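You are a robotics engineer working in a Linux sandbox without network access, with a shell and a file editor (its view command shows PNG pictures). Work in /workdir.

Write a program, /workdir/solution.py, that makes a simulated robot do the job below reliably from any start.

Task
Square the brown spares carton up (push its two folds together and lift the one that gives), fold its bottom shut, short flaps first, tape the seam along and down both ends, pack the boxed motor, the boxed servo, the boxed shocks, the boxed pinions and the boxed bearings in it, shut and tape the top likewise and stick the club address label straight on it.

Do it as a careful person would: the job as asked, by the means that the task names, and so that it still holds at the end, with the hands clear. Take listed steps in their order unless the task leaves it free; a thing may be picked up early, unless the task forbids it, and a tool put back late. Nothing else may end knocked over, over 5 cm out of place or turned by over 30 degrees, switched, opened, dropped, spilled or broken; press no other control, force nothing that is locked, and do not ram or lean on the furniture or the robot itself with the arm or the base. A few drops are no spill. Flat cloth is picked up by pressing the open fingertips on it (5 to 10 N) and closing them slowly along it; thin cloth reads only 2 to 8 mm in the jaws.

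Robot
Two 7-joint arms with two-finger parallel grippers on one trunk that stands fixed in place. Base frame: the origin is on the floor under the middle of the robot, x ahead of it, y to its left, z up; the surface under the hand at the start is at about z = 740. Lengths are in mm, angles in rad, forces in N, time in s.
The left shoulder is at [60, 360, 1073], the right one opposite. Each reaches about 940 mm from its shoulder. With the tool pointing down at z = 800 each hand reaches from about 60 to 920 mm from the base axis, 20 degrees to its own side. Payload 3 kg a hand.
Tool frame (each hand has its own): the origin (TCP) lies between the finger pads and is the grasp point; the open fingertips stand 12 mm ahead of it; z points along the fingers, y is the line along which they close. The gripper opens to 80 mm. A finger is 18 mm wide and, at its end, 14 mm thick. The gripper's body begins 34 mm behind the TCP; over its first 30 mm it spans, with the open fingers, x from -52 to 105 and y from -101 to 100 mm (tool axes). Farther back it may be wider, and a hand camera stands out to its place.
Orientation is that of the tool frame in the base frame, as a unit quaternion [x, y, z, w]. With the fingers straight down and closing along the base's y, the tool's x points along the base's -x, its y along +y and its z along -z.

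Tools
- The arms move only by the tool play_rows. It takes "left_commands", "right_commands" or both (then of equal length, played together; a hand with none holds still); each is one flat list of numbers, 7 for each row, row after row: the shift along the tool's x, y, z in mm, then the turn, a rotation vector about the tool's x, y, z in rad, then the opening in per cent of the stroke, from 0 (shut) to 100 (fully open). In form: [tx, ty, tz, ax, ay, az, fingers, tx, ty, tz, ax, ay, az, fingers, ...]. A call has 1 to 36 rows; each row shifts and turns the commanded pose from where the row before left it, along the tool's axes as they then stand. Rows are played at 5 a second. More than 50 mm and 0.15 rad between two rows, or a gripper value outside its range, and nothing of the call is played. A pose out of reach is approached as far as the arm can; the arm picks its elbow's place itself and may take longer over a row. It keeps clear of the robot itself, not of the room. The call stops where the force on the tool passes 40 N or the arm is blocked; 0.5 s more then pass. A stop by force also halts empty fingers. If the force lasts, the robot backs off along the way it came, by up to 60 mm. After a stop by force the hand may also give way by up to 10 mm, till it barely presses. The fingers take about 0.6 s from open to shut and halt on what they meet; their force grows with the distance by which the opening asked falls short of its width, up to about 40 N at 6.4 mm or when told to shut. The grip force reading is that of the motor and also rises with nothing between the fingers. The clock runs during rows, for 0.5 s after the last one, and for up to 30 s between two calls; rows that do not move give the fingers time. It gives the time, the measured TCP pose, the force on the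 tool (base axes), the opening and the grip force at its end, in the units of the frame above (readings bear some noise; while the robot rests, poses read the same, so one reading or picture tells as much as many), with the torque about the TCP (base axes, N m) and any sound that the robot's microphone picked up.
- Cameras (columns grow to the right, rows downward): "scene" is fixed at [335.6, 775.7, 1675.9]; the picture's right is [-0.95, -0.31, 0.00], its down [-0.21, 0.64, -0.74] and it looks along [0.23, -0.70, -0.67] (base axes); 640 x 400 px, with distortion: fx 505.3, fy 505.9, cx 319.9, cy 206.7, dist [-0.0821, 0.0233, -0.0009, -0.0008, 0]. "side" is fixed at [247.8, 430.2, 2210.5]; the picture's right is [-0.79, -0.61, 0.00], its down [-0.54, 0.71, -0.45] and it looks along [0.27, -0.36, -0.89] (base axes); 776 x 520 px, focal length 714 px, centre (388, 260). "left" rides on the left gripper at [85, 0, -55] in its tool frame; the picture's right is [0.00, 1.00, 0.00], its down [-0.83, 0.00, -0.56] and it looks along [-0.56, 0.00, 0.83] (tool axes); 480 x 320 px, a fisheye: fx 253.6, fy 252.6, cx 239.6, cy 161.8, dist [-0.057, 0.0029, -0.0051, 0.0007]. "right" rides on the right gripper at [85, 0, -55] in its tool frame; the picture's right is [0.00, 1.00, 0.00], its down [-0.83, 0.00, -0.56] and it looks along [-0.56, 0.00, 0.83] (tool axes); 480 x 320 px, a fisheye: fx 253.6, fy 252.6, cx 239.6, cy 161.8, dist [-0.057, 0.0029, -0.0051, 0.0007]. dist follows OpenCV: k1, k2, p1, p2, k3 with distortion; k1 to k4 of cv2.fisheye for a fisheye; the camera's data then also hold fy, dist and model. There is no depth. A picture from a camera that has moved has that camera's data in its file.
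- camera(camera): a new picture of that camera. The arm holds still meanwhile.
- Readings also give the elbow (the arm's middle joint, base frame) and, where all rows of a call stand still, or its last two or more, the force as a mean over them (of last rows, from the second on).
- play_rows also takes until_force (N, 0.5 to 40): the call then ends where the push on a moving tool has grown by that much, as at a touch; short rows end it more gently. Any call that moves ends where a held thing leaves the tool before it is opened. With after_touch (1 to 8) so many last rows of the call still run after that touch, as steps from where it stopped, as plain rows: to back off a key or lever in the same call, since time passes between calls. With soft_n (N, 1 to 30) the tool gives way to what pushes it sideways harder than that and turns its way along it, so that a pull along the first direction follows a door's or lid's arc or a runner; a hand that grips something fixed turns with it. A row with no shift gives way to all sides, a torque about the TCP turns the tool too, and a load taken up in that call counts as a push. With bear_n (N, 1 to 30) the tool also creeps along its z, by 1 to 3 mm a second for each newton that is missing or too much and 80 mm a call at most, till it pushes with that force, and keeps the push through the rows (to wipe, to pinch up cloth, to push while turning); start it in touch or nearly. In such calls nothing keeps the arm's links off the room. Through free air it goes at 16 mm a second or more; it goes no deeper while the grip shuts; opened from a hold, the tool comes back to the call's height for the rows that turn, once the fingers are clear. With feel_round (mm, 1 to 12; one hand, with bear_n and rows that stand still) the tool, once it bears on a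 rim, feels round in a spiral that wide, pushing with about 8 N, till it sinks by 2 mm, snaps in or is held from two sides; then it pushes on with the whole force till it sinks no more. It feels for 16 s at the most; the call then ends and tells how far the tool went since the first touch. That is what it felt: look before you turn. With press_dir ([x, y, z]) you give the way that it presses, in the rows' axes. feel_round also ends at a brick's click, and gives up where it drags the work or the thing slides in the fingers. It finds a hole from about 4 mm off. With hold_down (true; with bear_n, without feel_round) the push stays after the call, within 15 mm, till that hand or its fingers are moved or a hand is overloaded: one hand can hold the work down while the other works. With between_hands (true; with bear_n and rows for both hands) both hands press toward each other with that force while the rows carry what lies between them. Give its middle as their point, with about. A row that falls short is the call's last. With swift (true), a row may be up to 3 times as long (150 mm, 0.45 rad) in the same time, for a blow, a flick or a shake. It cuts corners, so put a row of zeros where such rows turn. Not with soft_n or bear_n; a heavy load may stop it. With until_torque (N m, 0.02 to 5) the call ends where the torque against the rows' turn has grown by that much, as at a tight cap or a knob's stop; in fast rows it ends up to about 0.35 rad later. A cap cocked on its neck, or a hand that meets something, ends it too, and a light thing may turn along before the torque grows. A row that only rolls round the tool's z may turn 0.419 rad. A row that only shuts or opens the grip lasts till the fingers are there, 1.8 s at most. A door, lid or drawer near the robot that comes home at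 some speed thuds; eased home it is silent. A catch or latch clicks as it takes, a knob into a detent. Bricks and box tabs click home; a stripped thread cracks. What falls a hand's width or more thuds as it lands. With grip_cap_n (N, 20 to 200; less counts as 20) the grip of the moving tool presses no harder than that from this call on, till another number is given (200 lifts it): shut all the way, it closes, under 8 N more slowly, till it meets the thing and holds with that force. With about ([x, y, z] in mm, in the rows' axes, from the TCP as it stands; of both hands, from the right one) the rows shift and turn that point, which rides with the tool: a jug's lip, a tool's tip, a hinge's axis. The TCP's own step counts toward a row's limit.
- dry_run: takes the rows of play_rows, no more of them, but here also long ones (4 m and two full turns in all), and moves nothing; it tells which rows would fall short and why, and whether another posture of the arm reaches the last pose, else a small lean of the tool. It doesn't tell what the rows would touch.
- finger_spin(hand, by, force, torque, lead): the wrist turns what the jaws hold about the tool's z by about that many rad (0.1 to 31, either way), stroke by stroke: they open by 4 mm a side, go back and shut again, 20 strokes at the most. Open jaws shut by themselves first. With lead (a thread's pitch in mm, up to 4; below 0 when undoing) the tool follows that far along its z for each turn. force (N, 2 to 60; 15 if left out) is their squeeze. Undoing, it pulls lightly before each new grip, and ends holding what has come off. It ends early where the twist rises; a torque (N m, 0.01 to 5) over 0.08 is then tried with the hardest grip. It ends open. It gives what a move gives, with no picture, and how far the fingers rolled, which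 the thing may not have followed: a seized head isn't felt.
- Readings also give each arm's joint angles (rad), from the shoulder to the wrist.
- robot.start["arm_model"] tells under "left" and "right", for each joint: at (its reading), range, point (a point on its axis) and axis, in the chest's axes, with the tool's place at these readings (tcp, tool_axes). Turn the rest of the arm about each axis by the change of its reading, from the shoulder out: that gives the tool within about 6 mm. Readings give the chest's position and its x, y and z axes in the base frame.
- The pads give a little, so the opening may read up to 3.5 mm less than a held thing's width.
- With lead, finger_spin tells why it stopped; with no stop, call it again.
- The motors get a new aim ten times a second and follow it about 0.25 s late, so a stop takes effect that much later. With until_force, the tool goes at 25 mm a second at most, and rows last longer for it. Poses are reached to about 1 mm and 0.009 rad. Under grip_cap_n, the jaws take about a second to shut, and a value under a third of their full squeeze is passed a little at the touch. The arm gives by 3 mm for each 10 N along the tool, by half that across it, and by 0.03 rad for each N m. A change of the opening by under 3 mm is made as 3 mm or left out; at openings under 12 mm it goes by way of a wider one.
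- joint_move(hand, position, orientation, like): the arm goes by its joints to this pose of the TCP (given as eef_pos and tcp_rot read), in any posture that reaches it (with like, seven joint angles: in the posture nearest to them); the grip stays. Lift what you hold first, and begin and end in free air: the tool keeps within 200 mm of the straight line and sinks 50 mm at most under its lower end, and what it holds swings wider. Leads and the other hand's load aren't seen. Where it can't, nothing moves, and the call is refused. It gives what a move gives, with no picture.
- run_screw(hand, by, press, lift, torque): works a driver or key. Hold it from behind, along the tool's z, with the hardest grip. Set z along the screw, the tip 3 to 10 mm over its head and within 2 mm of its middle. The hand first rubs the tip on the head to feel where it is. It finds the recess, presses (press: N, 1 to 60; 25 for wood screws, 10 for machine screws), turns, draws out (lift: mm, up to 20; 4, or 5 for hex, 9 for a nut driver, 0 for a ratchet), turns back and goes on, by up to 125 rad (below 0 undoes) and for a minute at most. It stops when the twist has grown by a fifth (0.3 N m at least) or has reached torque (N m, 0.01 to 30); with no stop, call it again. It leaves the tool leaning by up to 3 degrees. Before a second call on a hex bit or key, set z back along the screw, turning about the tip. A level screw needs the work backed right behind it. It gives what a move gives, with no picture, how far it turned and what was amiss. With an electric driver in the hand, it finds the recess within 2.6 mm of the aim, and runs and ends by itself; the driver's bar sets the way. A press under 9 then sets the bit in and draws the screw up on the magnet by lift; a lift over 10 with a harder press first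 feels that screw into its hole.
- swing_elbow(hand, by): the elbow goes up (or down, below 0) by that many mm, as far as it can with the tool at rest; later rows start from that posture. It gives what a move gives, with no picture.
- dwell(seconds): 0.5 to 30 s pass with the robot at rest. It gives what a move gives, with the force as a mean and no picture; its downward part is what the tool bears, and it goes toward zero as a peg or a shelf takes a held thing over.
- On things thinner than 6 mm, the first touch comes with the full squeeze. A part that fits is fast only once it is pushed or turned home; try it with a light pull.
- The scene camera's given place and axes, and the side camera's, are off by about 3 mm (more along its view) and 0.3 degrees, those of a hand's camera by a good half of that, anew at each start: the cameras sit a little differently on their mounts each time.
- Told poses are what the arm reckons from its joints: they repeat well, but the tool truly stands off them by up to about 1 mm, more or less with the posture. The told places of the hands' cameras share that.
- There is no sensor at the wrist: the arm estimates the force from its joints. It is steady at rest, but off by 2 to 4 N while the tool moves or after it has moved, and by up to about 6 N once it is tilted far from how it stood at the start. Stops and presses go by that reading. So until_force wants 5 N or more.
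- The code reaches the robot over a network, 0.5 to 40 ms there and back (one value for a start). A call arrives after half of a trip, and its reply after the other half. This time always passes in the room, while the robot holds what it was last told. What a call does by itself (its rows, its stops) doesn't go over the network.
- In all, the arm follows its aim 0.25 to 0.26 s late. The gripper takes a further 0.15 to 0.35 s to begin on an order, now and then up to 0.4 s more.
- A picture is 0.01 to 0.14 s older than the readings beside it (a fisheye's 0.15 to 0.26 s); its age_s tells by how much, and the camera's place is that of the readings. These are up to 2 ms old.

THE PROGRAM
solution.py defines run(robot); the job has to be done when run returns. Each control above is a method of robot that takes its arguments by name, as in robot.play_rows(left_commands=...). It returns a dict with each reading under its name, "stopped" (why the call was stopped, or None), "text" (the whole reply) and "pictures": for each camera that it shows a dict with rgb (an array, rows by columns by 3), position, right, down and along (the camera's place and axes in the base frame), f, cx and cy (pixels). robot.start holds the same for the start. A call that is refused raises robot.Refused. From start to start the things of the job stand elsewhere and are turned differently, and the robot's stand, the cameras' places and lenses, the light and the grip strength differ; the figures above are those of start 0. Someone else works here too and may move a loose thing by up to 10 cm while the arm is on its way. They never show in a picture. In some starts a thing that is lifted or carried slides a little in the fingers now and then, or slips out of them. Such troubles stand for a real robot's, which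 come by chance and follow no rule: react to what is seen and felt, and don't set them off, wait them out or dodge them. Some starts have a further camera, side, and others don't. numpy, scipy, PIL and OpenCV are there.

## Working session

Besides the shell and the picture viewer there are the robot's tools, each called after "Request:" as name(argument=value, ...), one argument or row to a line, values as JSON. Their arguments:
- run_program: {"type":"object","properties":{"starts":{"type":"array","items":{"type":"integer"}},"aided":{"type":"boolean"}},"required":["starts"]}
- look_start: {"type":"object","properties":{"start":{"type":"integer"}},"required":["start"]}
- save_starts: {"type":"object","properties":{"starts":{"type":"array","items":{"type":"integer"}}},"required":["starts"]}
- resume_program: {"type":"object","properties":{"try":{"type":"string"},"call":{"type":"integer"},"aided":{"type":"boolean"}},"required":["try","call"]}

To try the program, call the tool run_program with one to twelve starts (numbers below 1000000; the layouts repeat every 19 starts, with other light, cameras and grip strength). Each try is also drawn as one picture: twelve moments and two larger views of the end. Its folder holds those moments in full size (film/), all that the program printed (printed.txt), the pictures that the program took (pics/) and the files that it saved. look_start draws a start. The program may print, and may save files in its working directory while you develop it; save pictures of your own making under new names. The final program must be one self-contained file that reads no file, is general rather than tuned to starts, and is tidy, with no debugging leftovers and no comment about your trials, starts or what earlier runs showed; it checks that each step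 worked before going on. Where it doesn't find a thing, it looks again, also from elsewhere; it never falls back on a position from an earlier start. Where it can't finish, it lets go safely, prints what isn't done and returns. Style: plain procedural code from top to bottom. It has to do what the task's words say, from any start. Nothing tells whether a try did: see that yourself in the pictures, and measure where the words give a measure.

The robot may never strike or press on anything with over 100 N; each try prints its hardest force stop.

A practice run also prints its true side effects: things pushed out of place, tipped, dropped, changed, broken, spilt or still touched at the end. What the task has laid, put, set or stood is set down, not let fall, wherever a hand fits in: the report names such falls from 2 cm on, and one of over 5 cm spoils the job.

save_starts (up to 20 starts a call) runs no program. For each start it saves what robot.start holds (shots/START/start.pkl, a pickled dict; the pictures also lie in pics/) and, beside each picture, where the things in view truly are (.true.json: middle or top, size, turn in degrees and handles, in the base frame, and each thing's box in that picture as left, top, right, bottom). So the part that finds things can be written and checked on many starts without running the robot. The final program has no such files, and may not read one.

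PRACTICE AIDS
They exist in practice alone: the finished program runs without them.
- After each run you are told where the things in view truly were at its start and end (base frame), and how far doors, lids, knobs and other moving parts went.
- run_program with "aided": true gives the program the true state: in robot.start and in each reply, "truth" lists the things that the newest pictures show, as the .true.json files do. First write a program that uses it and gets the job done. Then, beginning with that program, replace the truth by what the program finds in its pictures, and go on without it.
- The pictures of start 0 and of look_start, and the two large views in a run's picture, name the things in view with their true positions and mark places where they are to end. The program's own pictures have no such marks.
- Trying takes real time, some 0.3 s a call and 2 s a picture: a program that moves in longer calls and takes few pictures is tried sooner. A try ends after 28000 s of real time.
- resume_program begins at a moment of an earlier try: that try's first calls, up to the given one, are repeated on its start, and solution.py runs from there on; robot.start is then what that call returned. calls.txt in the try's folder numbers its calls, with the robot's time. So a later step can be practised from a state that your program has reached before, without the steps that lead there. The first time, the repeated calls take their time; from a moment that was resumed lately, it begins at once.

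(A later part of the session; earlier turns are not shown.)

```bash
cd /workdir; cat base.py
```

```text
"""Make up the spares carton, pack the five boxes in it, tape it shut and label it.

Lengths are in mm and angles in degrees. A pose is a point and a matrix whose columns are the tool's axes.
"""
from contextlib import suppress

import cv2
import numpy as np
from numpy.linalg import norm
from scipy.spatial.distance import cdist
from scipy.spatial.transform import Rotation as Rot

X, Y, Z = np.eye(3)
TABLE = 740.0
HANDS = ('left', 'right')
SIDE = {'left': 1, 'right': -1}
S = {}


class Failed(Exception):
    """A step cannot be finished."""


class Missed(Exception):
    """A move did not go as planned, so the hands draw back and the step is tried anew."""


class Short(Missed):
    """The arm has not got to where it was sent."""


# Geometry

def unit(v):
    v = np.asarray(v, float)
    return v / norm(v)


def rot(axis, deg):
    return Rot.from_rotvec(unit(axis) * np.radians(deg)).as_matrix()


def sin(deg):
    return np.sin(np.radians(deg))


def cos(deg):
    return np.cos(np.radians(deg))


def heading(deg):
    return np.array([cos(deg), sin(deg), 0.0])


def wrap(deg, period=360.0):
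    return (deg + period / 2) % period - period / 2


def tool(z, x):
    """Tool axes with the fingers along z and the camera toward x."""
    z = unit(z)
    x = unit(np.asarray(x, float) - z * np.dot(x, z))
    return np.column_stack([x, np.cross(z, x), z])


def at(point, R, offset):
    """The pose that puts the tool's point `offset` on `point`."""
    return np.asarray(point, float) - R @ np.asarray(offset, float), R


DOWN = tool(-Z, -X)


# Moving the arms

def begin(robot):
    S.update(robot=robot, read=robot.start, heard=[], held=None, way={}, aim={}, grip={}, model=robot.start.get('arm_model'))
    for hand in HANDS:
        S['aim'][hand] = pose(hand)
        S['grip'][hand] = min(80.0, width(hand))


def pose(hand):
    r = S['read']
    return np.array(r[hand + '_eef_pos'], float), Rot.from_quat(r[hand + '_tcp_rot']).as_matrix()


def aim(hand):
    return S['aim'][hand]


def width(hand):
    return S['read'][hand + '_gripper_width']


def force(hand):
    return np.array(S['read'][hand + '_wrist_force'], float)


def heard(reply):
    lines = [line[6:] for line in reply['text'].split('\n') if line.startswith('heard:')]
    return [sound.strip() for line in lines for sound in line.split(',')]


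def between(a, b, share):
    turn = Rot.from_matrix(a[1].T @ b[1]).as_rotvec()
    return a[0] + (b[0] - a[0]) * share, a[1] @ Rot.from_rotvec(turn * share).as_matrix()


def gap(a, b):
    return norm(b[0] - a[0]), Rot.from_matrix(a[1].T @ b[1]).magnitude()


def move(left=None, right=None, speed=220.0, spin=0.7, **options):
    """Take the hands through their poses, in step with each other, on straight lines."""
    paths = {h: ([p] if isinstance(p[0], np.ndarray) else list(p)) for h, p in zip(HANDS, (left, right)) if p is not None}
    legs = max(len(p) for p in paths.values())
    paths = {h: [aim(h)] + p + [p[-1]] * (legs - len(p)) for h, p in paths.items()}
    times = [0.0]
    for k in range(legs):
        gaps = [gap(p[k], p[k + 1]) for p in paths.values()]
        times.append(times[-1] + max(max(d / speed, a / spin, 1e-4) for d, a in gaps))
    count = max(1, int(np.ceil(times[-1] * 5)))
    marks = np.interp(np.linspace(0, times[-1], count + 1)[1:], times, np.arange(legs + 1))
    dense = {h: [between(p[min(int(m), legs - 1)], p[min(int(m), legs - 1) + 1], m - min(int(m), legs - 1))
                 for m in marks] for h, p in paths.items()}
    return play(dense, **options)


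def play(dense, **options):
    """Play poses row by row. Tells whether a touch that was waited for came; any other stop is a miss."""
    count = len(next(iter(dense.values())))
    size = int(np.ceil(count / np.ceil(count / 36)))
    S['way'] = {hand: [aim(hand)] + path for hand, path in dense.items()}
    for first in range(0, count, size):
        commands = {}
        for hand, path in dense.items():
            p, R = aim(hand)
            rows = []
            for q, Q in path[first:first + size]:
                rows += [*(R.T @ (q - p)), *Rot.from_matrix(R.T @ Q).as_rotvec(), S['grip'][hand] / 0.8]
                p, R = q, Q
            commands[hand + '_commands'] = [float(v) for v in rows]
            S['aim'][hand] = p, R
        S['read'] = reply = S['robot'].play_rows(**commands, **options)
        S['heard'] += heard(reply)
        if reply['stopped']:
            S['aim'] = {hand: pose(hand) for hand in HANDS}
            if 'until_force' in options or 'left the tool' in reply['stopped']:
                S['way'] = {}
            if 'until_force' in options:
                return True
            raise Missed(reply['stopped'])
        if 'out of reach' in reply['text']:
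            short = max(gap(aim(hand), pose(hand))[0] for hand in dense) > 12
            S['aim'].update({hand: pose(hand) for hand in dense if short or hand + ' hand out of reach' in reply['text']})
            if short:
                raise Short('out of reach')
    S['way'] = {}
    return False


def retrace():
    """Go back the way that a move came before it was cut short."""
    if S['way']:
        got = np.argmin(sum(np.array([gap(pose(hand), step) for step in way]) @ [1, 150] for hand, way in S['way'].items()))
        move(**{hand: way[got::-1] for hand, way in S['way'].items()}, speed=80, spin=0.5)


def wait(seconds):
    S['read'] = S['robot'].dwell(seconds=seconds)


def go(hand, target, **options):
    return move(**{hand: target}, **options)


def shifted(hand, by):
    return aim(hand)[0] + by, aim(hand)[1]


def lift_hands(height=1010):
    if min(aim(hand)[0][2] for hand in HANDS) < height:
        with suppress(Short):
            move(*[shifted(hand, max(0, height - aim(hand)[0][2]) * Z) for hand in HANDS])


def jaws(left=None, right=None):
    """Set the openings in mm and wait for the fingers."""
    asked = {h: w for h, w in zip(HANDS, (left, right)) if w is not None}
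    S['grip'].update(asked)
    play({h: [aim(h)] * 4 for h in asked})


def holding():
    return S['held'] and S['held'][1] < width(S['held'][0]) < S['held'][2]


def grasp(hand, least, most, put_back):
    """Shut the fingers on a thing whose width lies in this range, and note how to set it down after a miss."""
    jaws(**{hand: 0})
    S['held'] = hand, least, most, put_back
    if not holding():
        raise Missed('the fingers hold nothing')


def let_go(hand, opening):
    S['held'] = None
    jaws(**{hand: opening})


def arm(hand, angles):
    """The tool's pose and the arm's Jacobian at these joint angles."""
    model = S['model'][hand]
    R, t, points, axes = np.eye(3), np.array(S['read']['chest position'], float), [], []
    for point, axis, turn in zip(model['point'], model['axis'], np.subtract(angles, model['at'])):
        points.append(R @ point + t)
        axes.append(R @ axis)
        R = R @ rot(axis, np.degrees(turn))
        t = points[-1] - R @ point
    tcp = R @ model['tcp'] + t
    return tcp, R @ np.transpose(model['tool_axes']), np.hstack([np.cross(axes, tcp - points) / 300, axes]).T


def route(hand, target, steps=24):
    """A straight way to a pose on which the wrist rolls the way round that its range allows."""
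    p, R = aim(hand)
    normal = np.cross(R[:, 2], target[1][:, 2])
    tilt = normal / max(norm(normal), 1e-9) * np.arctan2(norm(normal), R[:, 2] @ target[1][:, 2])
    left_over = (Rot.from_rotvec(tilt).as_matrix() @ R).T @ target[1]
    roll = np.degrees(np.arctan2(left_over[1, 0], left_over[0, 0]))
    way = lambda roll: [(p + (target[0] - p) * s, Rot.from_rotvec(tilt * s).as_matrix() @ R @ rot(Z, roll * s))
                        for s in np.linspace(0, 1, steps + 1)[1:]]
    angles = np.array(S['read'][hand + '_joint angles'], float)
    for q, Q in way(roll):
        tcp, axes, J = arm(hand, angles)
        error = np.r_[(q - tcp) / 300, Rot.from_matrix(Q @ axes.T).as_rotvec()]
        angles += J.T @ np.linalg.solve(J @ J.T + 1e-3 * np.eye(6), error)
    turns = round((angles[6] - np.mean(S['model'][hand]['range'][6])) / (2 * np.pi))
    return way(roll - 360 * turns * np.sign(arm(hand, angles)[2][3:, 6] @ target[1][:, 2]))


def travel(left=None, right=None, **options):
    """Go through free air to these poses."""
    return move(*[None if p is None else route(h, p) for h, p in zip(HANDS, (left, right))], **options)


def posture(hand, target, like):
    """Go to a pose by the joints, so that the arm stands about like these angles."""
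    with suppress(S['robot'].Refused):
        S['read'] = S['robot'].joint_move(hand=hand, position=target[0].tolist(), orientation=Rot.from_matrix(target[1]).as_quat().tolist(), like=like)
        S['aim'][hand] = pose(hand)


def camera_pose(eye, target, top):
    """The tool pose that puts the hand's camera at `eye`, looking at `target`, the picture's top toward `top`."""
    along = unit(np.asarray(target, float) - eye)
    down = unit(-np.asarray(top, float) + along * np.dot(top, along))
    R = tool(0.827 * along - 0.562 * down, -0.562 * along - 0.827 * down)
    return at(eye, R, [85, 0, -55])
```

```bash
cd /workdir; cat see.py
```

```text
# Seeing

def project(view, points):
    """Pixels of these points in a hand camera's picture."""
    q = (points - np.array(view['position'])) @ np.transpose([view['right'], view['down'], view['along']])
    r = np.maximum(np.hypot(q[..., 0], q[..., 1]), 1e-9)
    angle = np.arctan2(r, q[..., 2])
    scale = angle * np.polyval([*view['dist'][::-1], 1], np.minimum(angle, 1.3) ** 2) / r
    return np.stack([view['cx'] + view['f'] * scale * q[..., 0], view['cy'] + view['fy'] * scale * q[..., 1]], -1).astype(np.float32)


def sample(view, layer, points):
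    """A layer of the picture at an array of points with two axes; 0 where the camera does not see them."""
    pixels = project(view, points)
    return cv2.remap(view[layer], pixels[..., 0], pixels[..., 1], cv2.INTER_LINEAR)


def ramp(value, low, high):
    return np.clip((value - low) / (high - low), 0, 1).astype(np.float32)


def develop(picture):
    """Add layers that tell how surely each pixel is of a colour, with the light's cast judged from the wooden table."""
    view = dict(picture)
    rgb = cv2.GaussianBlur(picture['rgb'].astype(np.float32) + 2, (0, 0), 0.6)
    rows, columns = np.indices(rgb.shape[:2])
    aside = abs(columns - view['cx'])
    seen = (np.hypot(aside, rows - view['cy']) < 240) & ~((rows > 222) & (aside > 78) & (aside < rows - 80)) & (rows < 305 - aside / 9)
    hue, sat, value = cv2.split(cv2.cvtColor(rgb, cv2.COLOR_RGB2HSV))
    wood = seen & (hue > 18) & (hue < 60) & (sat > 0.18) & (value > 50)
    if wood.mean() > 0.05:
        rgb *= np.float32([1.18, 1, 0.755] / np.median(rgb[wood] / rgb[wood][:, 1:2], axis=0))
    hue, sat, value = cv2.split(cv2.cvtColor(rgb, cv2.COLOR_RGB2HSV))
    tint = lambda low, high, least: ramp(abs(wrap(hue - (low + high) / 2)) - (high - low) / 2, 2, -2) * ramp(sat, least - 0.04, least + 0.04)
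    layers = dict(red=tint(-15, 17, 0.15), orange=tint(14, 29, 0.2), yellow=tint(42, 62, 0.4), green=tint(85, 180, 0.12),
                  blue=tint(195, 245, 0.2), tape=tint(22, 56, 0.57), white=ramp(sat, 0.18, 0.1) * ramp(value, 60, 90), seen=np.ones_like(hue))
    layers['wood'] = tint(27, 50, 0.12) * ramp(sat, 0.6, 0.5) * ramp(value, 20, 35)
    layers['thing'] = 1 - layers['wood']
    _, patches, sizes, _ = cv2.connectedComponentsWithStats(np.uint8(seen & (layers['wood'] > 0.5)), connectivity=4)
    layers['table'] = layers['wood'] * np.float32(sizes[patches, 4] > 2000)
    bright = value / cv2.dilate(cv2.blur(value * layers['white'] + 1, (9, 9)), np.ones((41, 41)))
    layers['paper'] = cv2.morphologyEx(layers['white'] * ramp(bright, 0.55, 0.75), cv2.MORPH_CLOSE, np.ones((7, 7)))
    layers['vivid'] = layers['thing'] * ramp(sat, 0.35, 0.45) * ramp(value, 40, 60)
    layers['dark'] = layers['thing'] * ramp(bright, 0.7, 0.5)
    for name, layer in layers.items():
        view[name] = layer * seen
    view['light'] = np.log(rgb + 10)
    return view


def photos(*hands):
    wait(0.5)
    return [develop(S['robot'].camera(camera=hand)['pictures'][hand]) for hand in hands]


def plane(centre, half, step, yaw=0):
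    """A square grid of points on a level plane, its columns counting along that heading."""
    line = np.arange(-round(half / step), round(half / step) + 1) * step
    return centre + line[None, :, None] * heading(yaw) + line[:, None, None] * heading(yaw + 90)


def fit_solid(view, colours, parts, guess, span, yaws, others=0.6):
    """Fit the silhouette of convex parts to the pixels of these colours, coarsely and then finely. Returns centre, yaw and score."""
    centre, step = np.array(guess, float), 2.0
    size = abs(np.vstack(parts)[:, :2]).max() * 1.3 + 15
    for _ in range(3):
        fits, middle = [], round(size / step)
        for yaw in yaws:
            R, grid = rot(Z, yaw), plane(centre, size + span, step, yaw)
            eye, inside = (view['position'] - centre) @ R, np.zeros((2 * middle + 1,) * 2, np.uint8)
            for part in parts:
                cells = (eye + (part - eye) * eye[2] / (eye[2] - part[:, 2:]))[:, :2] / step + middle
                cv2.fillConvexPoly(inside, cv2.convexHull(np.int32(np.round(16 * cells))), 1, shift=4)
            ring = (cv2.distanceTransform(1 - inside, cv2.DIST_L2, 3) < 9 / step) - inside
            layer = np.clip(sum(sample(view, colour, grid) for colour in colours), others * sample(view, 'thing', grid), 1)
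            table = cv2.matchTemplate(layer, np.float32((inside - ring.astype(float)) / inside.sum()), cv2.TM_CCORR)
            _, score, _, place = cv2.minMaxLoc(table)
            fits.append((centre + R[:, :2] @ (np.array(place) - (len(table) - 1) / 2) * step, yaw, score))
        centre, yaw, score = max(fits, key=lambda fit: fit[2])
        yaws = yaw + np.linspace(-1, 1, 7) * (yaws[1] - yaws[0])
        span, step = 3 * step + 0.1 * span, max(step / 2, size / 150)
    return centre, yaw, score


def block(xs, ys, zs):
    return np.array([[x, y, z] for x in xs for y in ys for z in zs], float)


BOXES = {'motor': ('red', 42, 62, 40), 'servo': ('blue', 44, 56, 26), 'shocks': ('green', 36, 66, 22),
         'pinions': ('yellow', 40, 44, 20), 'bearings': ('orange', 32, 40, 24)}
GUN = [np.array([[38 + 37 * cos(t), 8.5 + 37 * sin(t), 22] for t in range(0, 360, 15)]), block((-152, -22), (-28, -6), (-15, 11))]
GUN_ON_EDGE = [np.array([[38 + 54 * cos(t), y, 25 + 54 * sin(t)] for t in range(0, 360, 15) for y in (-26, 26)])]


def share(view, layer, centre, yaw, across, along):
    """How much of a level rectangle is of this colour."""
    return sample(view, layer, centre + plane(0 * Z, 0.5, 0.04) * [across, along, 0] @ rot(Z, yaw).T).mean()


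def peaks(likely, grid, count):
    for _ in range(count):
        _, top, _, place = cv2.minMaxLoc(likely)
        if top > 1e-3:
            yield grid[place[1], place[0]]
        cv2.circle(likely, place, 18, 0, -1)


def find_box(views, name, *known):
    """The middle of a box's top, the heading of its short side and the score. At its known place, glare may hide its colour."""
    colour, across, along, height = BOXES[name]
    grid, fits = plane(known[0], 170, 3.0) if known else plane(np.array([600, 0, TABLE + height]), 480, 3.0), [(None, 0, 0)]
    for view in views:
        local = lambda layer, cells: cv2.blur(sample(view, layer, grid), (cells, cells))
        for guess in [*known, *peaks(local(colour, 17) * local('white', 7) * local('wood', 41), grid, 2)]:
            top, yaw, score = fit_solid(view, (colour, 'white'), [block((-across / 2, across / 2), (-along / 2, along / 2), (0, -height))],
                                        guess, 24, np.arange(0, 180, 7.5))
            for layer in ('white',) if known and norm(top - known[0]) < 8 else ('white', colour):
                score *= min(1, share(view, layer, top, yaw, across, along) / 0.1)
            fits.append((top, yaw, score * min(1, share(view, 'seen', top, yaw, across + 20, along + 20)) ** 2))
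    return max(fits, key=lambda fit: fit[2])


def gun_top(centre, yaw, up):
    """The top of the roll. Up is 1 where the gun lies with its hub up, -1 with its plate up, and 0 where it stands on edge."""
    return centre + rot(Z, yaw) @ [38, 8.5 * up, 29 if up else 79]


def find_gun(views):
    """The tape gun by its red handle and the roll beyond: its middle, its heading, the score and which side is up."""
    grid, fits = plane(np.array([600, -280, 780]), 360, 3.0), [(None, 0, 0, 1)]
    for view in views:
        local = lambda layer, cells: cv2.blur(sample(view, layer, grid), (cells, cells))
        for guess in peaks(local('red', 7) * local('wood', 21), grid, 5):
            handle, along, score = fit_solid(view, ('red',), [block((-65, 65), (-11, 11), (0, -26))], guess, 70, np.arange(0, 180, 7.5), 0)
            for yaw in (along, along - 180):
                for up, face, weight in ((1, 'red', 1), (-1, 'white', 1), (0, 'tape', 0.85)):
                    centre = handle + rot(Z, yaw) @ [84, 18 * up, -11]
                    roll = lambda layer, size: share(view, layer, gun_top(centre, yaw, up), yaw, size, size)
                    sure = weight * score * roll(face, 24) * min(1, roll('tape', 100) / 0.1)
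                    if up >= 0 and sure > 0.25:
                        centre = fit_solid(view, ('red', face), GUN if up else GUN_ON_EDGE, centre, 12 if up else 40, yaw + np.array([0, 1]))[0]
                    fits.append((centre, wrap(yaw), sure, up))
    return max(fits, key=lambda fit: fit[2])


def find_label(views, near=(850, 130), span=220):
    """The label, with its dark feeder behind and beside it: its middle, the heading of its long side and the score."""
    grid, fits = plane(np.array([*near[:2], 815]), span + 70, 3.0), [(None, 0, 0)]
    for view in views:
        local = lambda layer, cells: cv2.blur(sample(view, layer, grid), (cells, cells))
        for guess in peaks(local('paper', 23) * local('dark', 47) * local('wood', 71), grid, 4):
            top, yaw, score = fit_solid(view, ('paper',), [block((-57, 57), (-38, 38), (0,))], guess, 40, np.arange(-60, 61, 6.0), 0)
            feeder = [share(view, 'dark', top + rot(Z, yaw) @ [x, y, 0], yaw, *size)
                      for x, y, size in ((74, 0, (18, 100)), (20, 52, (100, 12)), (20, -52, (100, 12)))]
            fits.append((top, yaw, score * min(feeder)))
    return max(fits, key=lambda fit: fit[2])


# The carton's state is the height of its top or rim, the angles of its long and short upper flaps (90 is shut), and its skew.

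FLAT, TUBE, ON_FLAPS, UPRIGHT = 750, 888, 912, 843
TUCKED, TAPED = 88, 90
FLAP = 70
CELL, WAYS = 1.5, 8


def states(top, longs=(0,), shorts=(0,), skews=(0,)):
    return [(top, long, short, skew) for long in longs for short in shorts for skew in skews]


def carton_panels(top, long, short, skew):
    """The carton as flat panels, each a corner and two sides."""
    ring = np.array([[x + y * sin(skew), y, 0] for x, y in ((-102, -72), (102, -72), (102, 72), (-102, 72))])
    sides = list(zip(ring, np.roll(ring, -1, 0) - ring))
    if top == FLAT:
        panels = [((x, y, -2), (run, 0, 5), 70 * Y) for x, run in ((-170, 137), (170, -197)) for y in (-121, 51)]
        panels += [((-170, -51, -2), 340 * X, 102 * Y)]
    elif top == TUBE:
        panels = [(corner[[0, 2, 1]] - [0, 121, 72], side[[0, 2, 1]], 242 * Y) for corner, side in sides]
    else:
        panels = [((-104, -24, 3), 208 * X, 48 * Y)] * (long == TAPED)
        for (corner, side), angle, sunk in zip(sides, (long, short) * 2, (0, 4) * 2):
            flap = (FLAP + sunk / 2) * (Z * cos(angle) + np.cross(Z, unit(side)) * sin(angle))
            panels += [(corner - sunk * Z, side, (TABLE + sunk - top) * Z), (corner - sunk * Z, side, flap)]
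    return np.array(panels, float) + [top * Z, 0 * Z, 0 * Z]


def seen_edges(panels, eye):
    """Points along the panels' edges that no panel hides from the eye, and the edges' directions there."""
    edges = [edge for corner, u, v in panels for edge in ((corner, u), (corner + v, u), (corner, v), (corner + u, v))]
    marks = [(start + side * share, unit(side)) for start, side in edges for share in np.arange(4.5, norm(side), 9) / norm(side)]
    points, ways = np.transpose(marks, (1, 0, 2))
    shows = np.ones(len(points), bool)
    for corner, u, v in panels:
        frame = np.linalg.inv([u, v, unit(np.cross(u, v))])
        p, e = (points - corner) @ frame, (eye - corner) @ frame
        hit = p + (e - p) * p[:, 2:] / (p[:, 2:] - e[2] + 1e-9)
        shows &= ~((p[:, 2] * np.sign(e[2]) < -2.5) & (abs(hit[:, :2] - 0.5) < 0.505).all(1))
    return points[shows], ways[shows]


def edge_maps(view, origin):
    """For each direction, how much more surely than round about a straight edge runs through each cell of a level grid."""
    grid = plane(origin, 390, CELL)
    light = cv2.GaussianBlur(sample(view, 'light', grid), (0, 0), 0.6)
    seen = cv2.erode(np.float32(sample(view, 'seen', grid) > 0.99), np.ones((7, 7)))[..., None]
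    dx, dy = [seen * cv2.Sobel(light, -1, order, 1 - order) / (8 * CELL) for order in (1, 0)]
    (v, u), maps = np.mgrid[-5:6, -5:6], []
    for angle in np.arange(WAYS) * 180 / WAYS:
        line = np.float32(np.clip(1 - abs(v * cos(angle) - u * sin(angle)), 0, 1) * (np.hypot(u, v) <= 5))
        strength = (cv2.filter2D(np.float32(dy * cos(angle) - dx * sin(angle)), -1, line / line.sum()) ** 2).sum(2)
        sure = cv2.GaussianBlur(strength / (strength + 0.025 ** 2), (0, 0), 1.0)
        maps.append(sure - cv2.blur(sure, (17, 17)) - 0.05 * seen[..., 0])
    return np.array(maps)


def edge_scores(view, maps, origin, panels, shifts):
    """How well the panels' edges lie on those of the picture, for a table of shifts along y and x. Edges that coincide count once."""
    eye = np.array(view['position'])
    points, ways = seen_edges(panels, eye)
    scale = (eye[2] - origin[2]) / (eye[2] - points[:, 2:])
    places = (eye - origin + (points - eye) * scale)[:, :2]
    ways = ways + (points - eye) * ways[:, 2:] / (eye[2] - points[:, 2:])
    way = np.round(np.arctan2(ways[:, 1], ways[:, 0]) / np.pi * WAYS).astype(int) % WAYS
    crowd = (np.clip(1 - cdist(places, places) / 12, 0, 1) * (way == way[:, None])).sum(1)
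    cells = np.round((places[..., None] + scale[..., None] * shifts) / CELL).astype(int) + maps.shape[1] // 2
    cells = np.clip(cells, 0, maps.shape[1] - 1)
    return np.tensordot(np.float32(1 / crowd), maps[way[:, None, None], cells[:, 1, :, None], cells[:, 0, None, :]], 1)


def fit_carton(views, candidates, near, span, yaws):
    """The middle of the carton's top, its yaw, the score and its state, refined from the likeliest of these states."""
    origin = np.array([*near[:2], np.mean([state[0] for state in candidates])])
    maps = [edge_maps(view, origin) for view in views]

    def best(options, yaws, centre, span, step):
        shifts, fits = np.arange(-span, span + step / 2, step), []
        for state in options:
            for yaw in yaws:
                panels = carton_panels(*state) @ rot(Z, yaw).T + [centre * [1, 1, 0], 0 * Z, 0 * Z]
                table = np.mean([edge_scores(*pair, origin, panels, shifts) for pair in zip(views, maps)], axis=0)
                _, score, _, (i, j) = cv2.minMaxLoc(table)
                fits.append((np.array([centre[0] + shifts[i], centre[1] + shifts[j], state[0]]), yaw, score, state))
        return max(fits, key=lambda fit: fit[2])

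    def refined(top, yaw, _, state):
        for k, step in ((3, 2), (1, 5), (2, 5)) * 2:
            top, yaw, score, state = best([state], yaw + np.arange(-3, 3.1, 0.5), top, 5, 0.5)
            if state[0] != FLAT and state[k] < TUCKED and (k == 3 or state[0] != TUBE):
                top, yaw, score, state = best([(*state[:k], state[k] + step * n, *state[k + 1:]) for n in range(-3, 4)], [yaw], top, 4, 1)
        return top, yaw, score, state

    rough = sorted([best([state], yaws, origin, span, 3) for state in candidates], key=lambda fit: -fit[2])
    return max([refined(*fit) for fit in rough[:3]], key=lambda fit: fit[2])
```

```bash
cd /workdir; cat steps.py
```

```text
# Working the carton

def pusher(hinge, out, lean, reach, up):
    """Fingertips `reach` outside a hinge and `up` above it, the hand leaning outward."""
    R = tool(-Z * cos(lean) - out * sin(lean), out)
    return at(hinge + reach * out + up * Z, R, [0, 0, 12])


def on_flap(hinge, out, lean, angle, radius, face=1):
    """Fingertips on a flap that is folded inward by `angle`; face 1 is its outside, -1 its inside."""
    if face > 0 and angle + lean < 0:
        # The flap leans out farther than the fingers do, so its edge rests against their sides.
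        past = FLAP - radius
        return pusher(hinge, out, lean, -FLAP * sin(angle) - past * sin(lean) + 11 * cos(lean),
                      FLAP * cos(angle) - past * cos(lean) - 11 * sin(lean))
    off = face * (2 + 9 * abs(cos(angle + lean)))
    return pusher(hinge, out, lean, -radius * sin(angle) + off * cos(angle), radius * cos(angle) + off * sin(angle))


def both(make, outs, rows, **options):
    return move(*[[make(out, *row) for row in rows] for out in outs], **options)


def around(top, left, right):
    """Both hands high on their own sides of the carton, at these headings from it."""
    travel(pusher(top, heading(left), 12, 230, 190), pusher(top, heading(right), 12, 230, 190))


def by_the_ends(top, swing):
    """Both hands high beside the carton's ends. With its elbow swung out, the right arm passes the left hand."""
    around(top, 135, -45)
    posture('right', aim('right'), [0.2 - swing / 2, 0.55, swing - 0.1, 1.3, 0.2 - swing / 2, 1.5, -2.2])


def squeeze(left, right, across, speed):
    """Close both hands on the carton along a line, and make sure that they feel it between them."""
    before = (force('left') - force('right')) @ across
    move(left, right, speed=speed)
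    if (force('left') - force('right')) @ across - before < 8:
        raise Missed('the carton is not between the hands')


def reach_down(hand, p, R):
    if go(hand, (p, R), speed=25, until_force=12):
        raise Missed('something is under the fingers')


def drag(hand, p, R, shift, press):
    """Set shut fingers on a thing, press and slide it along the table."""
    reach_down(hand, p + 14 * Z, R)
    if not go(hand, (p - 10 * Z, R), speed=8, until_force=6):
        raise Missed('the fingers have not met what they are to slide')
    go(hand, [shifted(hand, -press * Z), shifted(hand, shift - press * Z)], speed=40)
    go(hand, shifted(hand, 20 * Z), speed=50)


def slide_flat(centre, turn, goal):
    """Press on the flat carton with both hands, slide it to the goal and turn it there."""
    poses = lambda shift, share, up: [pusher(centre + (goal - centre) * shift, heading(SIDE[hand] * 90 + turn * (share - 0.5)), 12, 75, up)
                                      for hand in HANDS]
    S['grip'].update(left=20, right=20)
    travel(*poses(0, 0, 200))
    move(*poses(0, 0, 20), speed=150)
    move(*poses(0, 0, -3), speed=30)
    move(*zip(*[poses(1, share, -3) for share in np.linspace(0, 1, 9)]), speed=70, spin=0.4)
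    move(*poses(1, 1, 15), speed=40)


def square_up(centre, u):
    """Push the folds together and lift the one toward u, which gives; bend the tube past square, since it springs back."""
    base = (centre - 70 * u) * [1, 1, 0] + TABLE * Z
    corner = [-9, 0, 12]

    def stay(t):
        lean = np.interp(t, [40, 75], [2, 24])
        inward = np.interp(t, [0, 15, 35, 70, 82, 90, 100], [6, 6, 1, -3, -3, -18, -45])
        return at(base + (inward - 100) * u + (1.5 + 16 * sin(lean)) * Z, tool(-Z * cos(lean) + u * sin(lean), -u), corner)

    def give(t, up=0):
        inward = np.interp(t, [0, 15, 35, 80], [6, 6, 2, 0])
        sink = np.interp(t, [0, 30, 70, 81, 98, 112, 130], [-0.5, 0, 3, 11, 11, 5, 3])
        fold = base + 100 * u + 4.5 * Z + (140 - sink) * (cos(t) * u + sin(t) * Z)
        return at(fold - inward * u + up * Z, tool(-Z * cos(10) - u * sin(10), u), corner)

    beside = lambda up: [(p + side * 13 * u + up * Z, R) for side, (p, R) in ((-1, stay(2)), (1, give(2)))]
    S['grip'].update(left=48, right=48)
    around(base + 100 * Z, 90, -90)
    move(*beside(90))
    move(*beside(0), speed=100)
    squeeze(stay(2), give(2), -u, 15)
    for angles, speed in ((range(2, 21, 2), 20), (range(20, 101, 2), 45)):
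        move([stay(t) for t in angles], [give(t) for t in angles], speed=speed)
    move(left=[shifted('left', 60 * Z - 20 * u), shifted('left', 120 * Z - 120 * u)], speed=120)
    move(right=[give(t) for t in range(100, 133, 2)], speed=60)
    wait(20)
    move(right=[give(t) for t in range(132, 119, -2)], speed=60)
    move(right=[give(t, 0.3 * (120 - t)) for t in range(120, 89, -2)], speed=40)
    move(right=shifted('right', 40 * Z), speed=60)


def roll_over(middle, across, half, end, rolls, tilts, lifts):
    """Squeeze the carton between both hands, `across` leading to the left one. Lift it, roll it about that line and set it straight."""
    def poses(share, inward, up):
        line = unit(across + (Y - across) * share)
        x = rot(line, np.interp(share, [0, 1], rolls)) @ Z
        tilt = np.interp(share, np.linspace(0, 1, len(tilts)), tilts)
        centre = middle + (end - middle) * share + up * Z + 12 * sin(tilt) * x
        reach = half - inward + 12 * cos(tilt) + 9 * abs(sin(tilt))
        return [(centre + SIDE[hand] * reach * line, tool(-SIDE[hand] * line * cos(tilt) - x * sin(tilt), x)) for hand in HANDS]

    S['grip'].update(left=50, right=50)
    travel(*poses(0, -55, 190))
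    move(*poses(0, -31, 0), speed=130)
    squeeze(*poses(0, 5, 0), across, 30)
    move(*poses(0, 5, lifts[0]), speed=50)
    move(*zip(*[poses(share, 5, np.interp(share, [0, 0.3, 0.6, 1], lifts)) for share in np.linspace(0, 1, 19)]), speed=80, spin=0.5)
    move(*poses(1, 5, 0), speed=25)
    move(*poses(1, -20, 0), speed=50)
    move(*poses(1, -65, 90))


def turn_carton(top, a, end):
    """Pinch the far long flap and draw the standing carton round till its seam points ahead."""
    by = np.degrees(np.arctan2(a[1], -a[0]))

    def grip(share, up):
        along = rot(Z, by * share) @ a
        return top + (end - top) * share + 72 * np.cross(along, Z) + (54 + up) * Z, tool(-Z, along)

    S['grip'].update(left=40)
    travel(left=grip(0, 60))
    move(left=grip(0, 0), speed=100)
    jaws(left=0)
    if width('left') < 1:
        raise Missed('no flap is in the fingers')
    move(left=[grip(share, 1) for share in np.linspace(0, 1, 13)], speed=80, spin=0.5)
    jaws(left=40)
    move(left=grip(1, 60))


def spread(rim, out, half, opening, most, seconds):
    """Bend two opposite flaps outward, the left hand's one toward `out`."""
    outs, inner = (out, -out), 28 if half < 80 else 16
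    free = lambda o, reach, up: pusher(rim + half * o, o, inner if reach < 0 else 15, reach, up)
    flap = lambda o, angle: on_flap(rim + half * o, o, np.interp(angle, [-70, -15], [10, inner]), angle, 55, -1)
    S['grip'].update(left=opening, right=opening)
    travel(*[free(o, -25, 100) for o in outs])
    both(free, outs, [(-25, 50)], speed=80)
    both(flap, outs, [(t,) for t in range(-15, -most - 1, -10)], speed=60)
    wait(seconds)
    both(flap, outs, [(t,) for t in range(10 - most, -24, 10)], speed=80)
    both(free, outs, [(5, 110)], speed=120)


def spread_short(top, a):
    by_the_ends(top, 0.8)
    spread(top - 4 * Z, -a, 102, 60, 85, 8)
    lift_hands()
    by_the_ends(top, 0)


def fold_short(top, a):
    """Fold both short flaps well past level, since they spring back."""
    outs = (-a, a)
    free = lambda o, reach, up: pusher(top + 102 * o - 4 * Z, o, 3 if reach else 18, reach, up)
    flap = lambda o, angle: on_flap(top + 102 * o - 4 * Z, o, np.interp(angle, [-70, 0, 70, 100, 150], [3, 8, 22, 22, 17]), angle,
                                    np.interp(angle, [0, 70, 130], [52, 42, 36]))
    S['grip'].update(left=60, right=60)
    by_the_ends(top, 0.8)
    travel(*[free(o, 86, 95) for o in outs])
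    both(free, outs, [(86, 6)], speed=100)
    both(flap, outs, [(t,) for t in range(-70, 91, 10)], speed=60)
    both(flap, outs, [(t,) for t in range(90, 151, 10)], speed=40)
    wait(12)
    both(flap, outs, [(t,) for t in range(150, 49, -10)], speed=50)
    both(free, outs, [(0, 110)], speed=120)
    by_the_ends(top, 0)


def fold_long(top, b, loaded):
    """Flaps that are spread wide are scooped up from below; that would lift the empty carton, whose flaps get a level push."""
    outs, lean = (b, -b), 30 if loaded else 12
    free = lambda o, reach, up: pusher(top + 72 * o, o, lean, reach, up)
    flap = lambda o, angle: on_flap(top + 72 * o, o, np.interp(angle, [0, 60], [lean, 35]), angle, 43)
    S['grip'].update(left=80, right=80)
    travel(*[free(o, 100 if loaded else 78, 110) for o in outs])
    if loaded:
        both(free, outs, [(95, -25)], speed=100)
        both(flap, outs, [(t,) for t in range(-88, 0, 8)], speed=60)
    else:
        both(free, outs, [(78, 32)], speed=100)
        both(free, outs, [(30, 38)], speed=60)
    both(flap, outs, [(t,) for t in range(0, 93, 4)], speed=50)
    wait(10)
    both(flap, outs, [(t,) for t in range(90, 19, -10)], speed=60)
    both(free, outs, [(20, 110)], speed=120)


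# Taping. The gun's x runs from its handle to its nose, and its z is up as it lies on the table.

GUN_GRIP = np.array([-35.0, -18.0, 2.0]), tool([-sin(15), 0, -cos(15)], -X)
ROLLER = np.array([141.5, -51.0, 0.0])


def gun_pose(point, a, lean):
    """The hand's pose that has the roller's middle at a point and the handle leaning back against a."""
    gx, gy = a * sin(lean) - Z * cos(lean), a * cos(lean) + Z * sin(lean)
    G = np.column_stack([gx, gy, np.cross(gx, gy)])
    return point + G @ (GUN_GRIP[0] - S['slid'] * X - ROLLER), G @ GUN_GRIP[1]


def gun_raised(centre, yaw, share):
    """The hand's pose with the gun turned that share of the way to upright, its nose drawn back along the table."""
    nose, flat = np.array([141.5, -51.0, -27.0]), rot(Z, yaw)
    upright = gun_pose(Z, X, 0)[1] @ GUN_GRIP[1].T
    G = between((Z, flat), (Z, upright), share)[1]
    spot = np.array([*centre[:2], 767.0]) + flat @ (nose + 3 * X) + [-330 * share, 80 * share, 12 * np.hypot(*G[2, :2]) + min(30 * share, 1.5)]
    return spot + G @ (GUN_GRIP[0] - S['slid'] * X - nose), G @ GUN_GRIP[1]


def gun_carried(centre):
    return gun_pose(np.array([centre[0] - 90, centre[1] + 70, 830]), X, 0)


def gun_has_slid():
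    """Note and tell how far the gun has slid through the fingers, by how much of its handle the camera misses."""
    view, = photos('right')
    p, R = pose('right')
    handle = p + (block(range(-115, -60, 5), (-22, -14), (11,)) - GUN_GRIP[0]) @ GUN_GRIP[1] @ R.T
    missing = (sample(view, 'red', handle.reshape(-1, 2, 3)) < 0.5).all(1).sum()
    S['slid'] = 35 + 5 * missing if missing else 0
    return S['slid']


def take_gun(centre, yaw):
    """Grip the handle hard against the roll, and stand the gun on its nose so that its weight cannot twist it in the jaws."""
    S['slid'] = 0
    p, R = gun_raised(centre, yaw, 0)
    behind = p - 13 * heading(yaw)
    S['grip'].update(right=44)
    travel(right=(behind + 200 * Z, R))
    move(right=(behind + 45 * Z, R), speed=150)
    reach_down('right', behind, R)
    move(right=(p, R), speed=40)
    grasp('right', 17, 30, lambda: put_gun(centre, yaw))
    move(right=[gun_raised(centre, yaw, share) for share in np.linspace(0, 0.6, 13)], speed=100, spin=0.4)
    move(right=gun_carried(centre), speed=150)


def put_gun(centre, yaw):
    """Take the gun back round the side of the carton and lay it down."""
    with suppress(Short):
        move(right=shifted('right', min(0, S['carton'][0][1] - 140 - aim('right')[0][1]) * Y), speed=150)
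    for _ in range(2):
        gun_has_slid()
        travel(right=gun_carried(centre))
    move(right=gun_raised(centre, yaw, 0.6), speed=120)
    move(right=[gun_raised(centre, yaw, share) for share in np.linspace(0.6, 0, 13)], speed=100, spin=0.4)
    let_go('right', 44)
    move(right=shifted('right', -8 * heading(yaw)), speed=60)
    move(right=shifted('right', 200 * Z))


def hang_gun(centre, facing):
    """Lift the gun by its handle's end, so that it swings in the jaws and hangs. Tip its nose ahead and lay it down hub up."""
    (p, R), nose, upright = aim('right'), centre + [30, -18, -29], tool(-Z, facing * X)
    raised = lambda angle: (nose + rot(Y, angle) @ [-285, 0, 29], rot(Y, -np.interp(angle, [35, 80], [0, 52])) @ upright)
    out = (p - [60, -360, 0]) * [1, 1, 0]
    high = p * [1, 1, 0] + 1140 * Z - out * max(0, 1 - 735 / norm(out))
    move(right=[(high, R), (high + (nose - high) * Y, R)], speed=110)
    travel(right=(nose + [-70, 0, 400], upright), speed=150)
    S['read'] = S['robot'].swing_elbow(hand='right', by=300)
    move(right=[(raised(80)[0] + 40 * Z, raised(80)[1]), raised(80)], speed=100, spin=0.5)
    move(right=[raised(angle) for angle in range(75, 34, -5)] + [(centre + [-135, -18, 0], upright)], speed=80, spin=0.5)
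    let_go('right', 44)
    move(right=shifted('right', 200 * Z))


def rips(target):
    """Step the roller on, and tell whether a length of tape was heard to come off the roll."""
    S['heard'] = []
    move(right=target, speed=40)
    return 'rip' in S['heard']


def along_wall(wall, start, end, press):
    """Press the roller on an end wall until the tape takes, and roll on until two more lengths of it have come off."""
    press = next((press + 1.5 * k for k in range(9) if rips(wall(start + 3 * (-1) ** k, press + 1.5 * k))), None)
    if press is None:
        raise Missed('the tape does not take on an end wall')
    lengths = 0
    for depth in np.linspace(start, end, 12)[1:]:
        lengths += rips(wall(depth, press + 1.2 + abs(depth - start) / 25))
        if lengths == 2:
            break
    if not lengths:
        raise Missed('the tape does not follow the roller')
    return depth, press


def hold_shut(top, a):
    """Press both long flaps down at the near end; the fingers close as they sink, so as not to jam on steep flaps."""
    across = lambda up: pusher(top - 78 * a, -a, 20, 0, up)
    S['grip'].update(left=80)
    travel(left=across(100))
    free = force('left')[2]
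    for opening, up in ((80, 46), (64, 35), (52, 21), (52, -3)):
        S['grip'].update(left=opening)
        move(left=across(up), speed=50)
    if force('left')[2] - free < 5:
        raise Missed('the flaps are not under the hand')


def tape(top, a):
    """Roll the tape up the far wall, along the seam and down the near wall, while the left hand holds the flaps down."""
    b, face = np.cross(Z, a), top + 2 * Z
    roller = lambda along, up, lean: gun_pose(face + along * a + up * Z, a, lean)
    far = lambda depth, press: roller(116 - press, -depth, -42)
    near = lambda depth, press: roller(press - 116, -depth, 75)
    beside = lambda reach, up: pusher(top + 58 * b, b, 40, reach, up)
    p, R = roller(136, -30, -30)
    travel(right=(p - 140 * b, R))
    if gun_has_slid():
        raise Missed('the tape gun has slid in the fingers')
    move(right=[(p, R), far(47, -9)], speed=110)
    _, press = along_wall(far, 46, 2, -1.5)
    move(right=far(6, press + 2.5), speed=20)
    S['heard'] = []
    move(right=[roller(104 + 14 * cos(t), 14 * sin(t), t * 0.52 - 42) for t in range(0, 91, 15)] + [roller(92, 16, 5)], speed=60)
    free, up = force('right')[2], 14.0
    for _ in range(8):
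        move(right=roller(90, up, 5), speed=20)
        push = force('right')[2] - free
        up -= np.clip((9 - push) / 2.4, -3, 2.5)
        if push > 5:
            break
    move(right=roller(25, up, 5), speed=40)
    move(left=shifted('left', 25 * Z), speed=60)
    move(left=shifted('left', 50 * Z + 120 * b - 20 * a))
    S['grip'].update(left=60)
    travel(left=beside(30, 60))
    move(left=[beside(0, 25), beside(0, -1)], speed=40)
    move(right=roller(-98, up, 5), speed=40)
    if 'snap' in S['heard']:
        raise Missed('the tape has torn')
    radius = up + 3.5
    move(right=[roller(-104 - radius * sin(t), radius * cos(t), 5 + t * 0.77) for t in range(0, 91, 15)], speed=80)
    depth, press = along_wall(near, 7, 51, 17 - radius)
    move(right=near(depth, press - 7), speed=40)
    move(right=[roller(-105 - radius, -60, 50), roller(-102 - radius, -60, 45)], speed=60)
    move(right=[roller(-102 - radius, -60, 35), roller(-102 - radius, -44, 38)], speed=25)
    move(right=[roller(-145, -40, 38), roller(-150, -20, 20)], speed=120)
    move(left=shifted('left', 25 * Z), speed=60)
    move(left=shifted('left', 60 * Z + 100 * b))


# Labelling. As on the carton's instruction sheet, the label lies lengthwise and to one side of the seam.

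LABEL_ASIDE = 28


def by_label(middle, along, depth, up):
    """The fingertips so far in from the label's free end, the hand sloping down toward it."""
    return at(middle + (depth - 57) * along + up * Z, tool(along * cos(45) - Z * sin(45), np.cross(Z, along)), [0, 0, 12])


def peel_label(middle, along):
    """Pinch the end of the label that stands out over its feeder and peel it off."""
    tips = lambda depth, up: by_label(middle, along, depth, up)
    S['grip'].update(left=32)
    travel(left=tips(-40, 150))
    move(left=[tips(-25, -3), tips(21, -3)], speed=80)
    # The glue takes hold of the lower finger at the first touch, so the pinch goes on after a stop by force.
    with suppress(Missed):
        move(left=tips(23, 12), speed=10)
    with suppress(Missed):
        jaws(left=0)
    move(left=[tips(23, 21), tips(18, 43), tips(12, 80)], speed=30)
    move(left=tips(-20, 180), speed=80)


def stick_label(top, yaw):
    """Set the label's far edge down, lower it flat, hold it with the other hand while letting go, and dab it down."""
    a, b = heading(yaw), heading(yaw + 90)
    spot = top + LABEL_ASIDE * b + 2.5 * Z
    R = tool(a * cos(45) - Z * sin(45), b)
    held = lambda angle, up: at(spot + 57 * a + 94 * (Z * sin(angle) - a * cos(angle)) + up * Z, R, [0, 0, 12])
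    press = lambda along, up: pusher(spot + along * a, a, 28, 0, up + 4)
    S['grip'].update(right=40)
    travel(left=held(56, 60), speed=120)
    move(left=[held(angle, 0) for angle in np.linspace(56, 9, 13)], speed=30)
    travel(right=pusher(spot + 120 * a - 120 * b, heading(yaw - 45), 15, 0, 120))
    travel(right=press(44, 40))
    move(right=press(44, -3), speed=30)
    S['grip'].update(left=14)
    move(left=shifted('left', 5 * Z + 4 * a), speed=10)
    jaws(left=14)
    move(left=shifted('left', 5 * Z - 40 * a), speed=20)
    move(left=shifted('left', 60 * Z - 80 * a), speed=80)
    for along in (22, 0, -22, -44):
        move(right=[shifted('right', 12 * Z), press(along, 9)], speed=80)
        move(right=press(along, -4), speed=30)
    move(right=press(-44, 60), speed=60)
```

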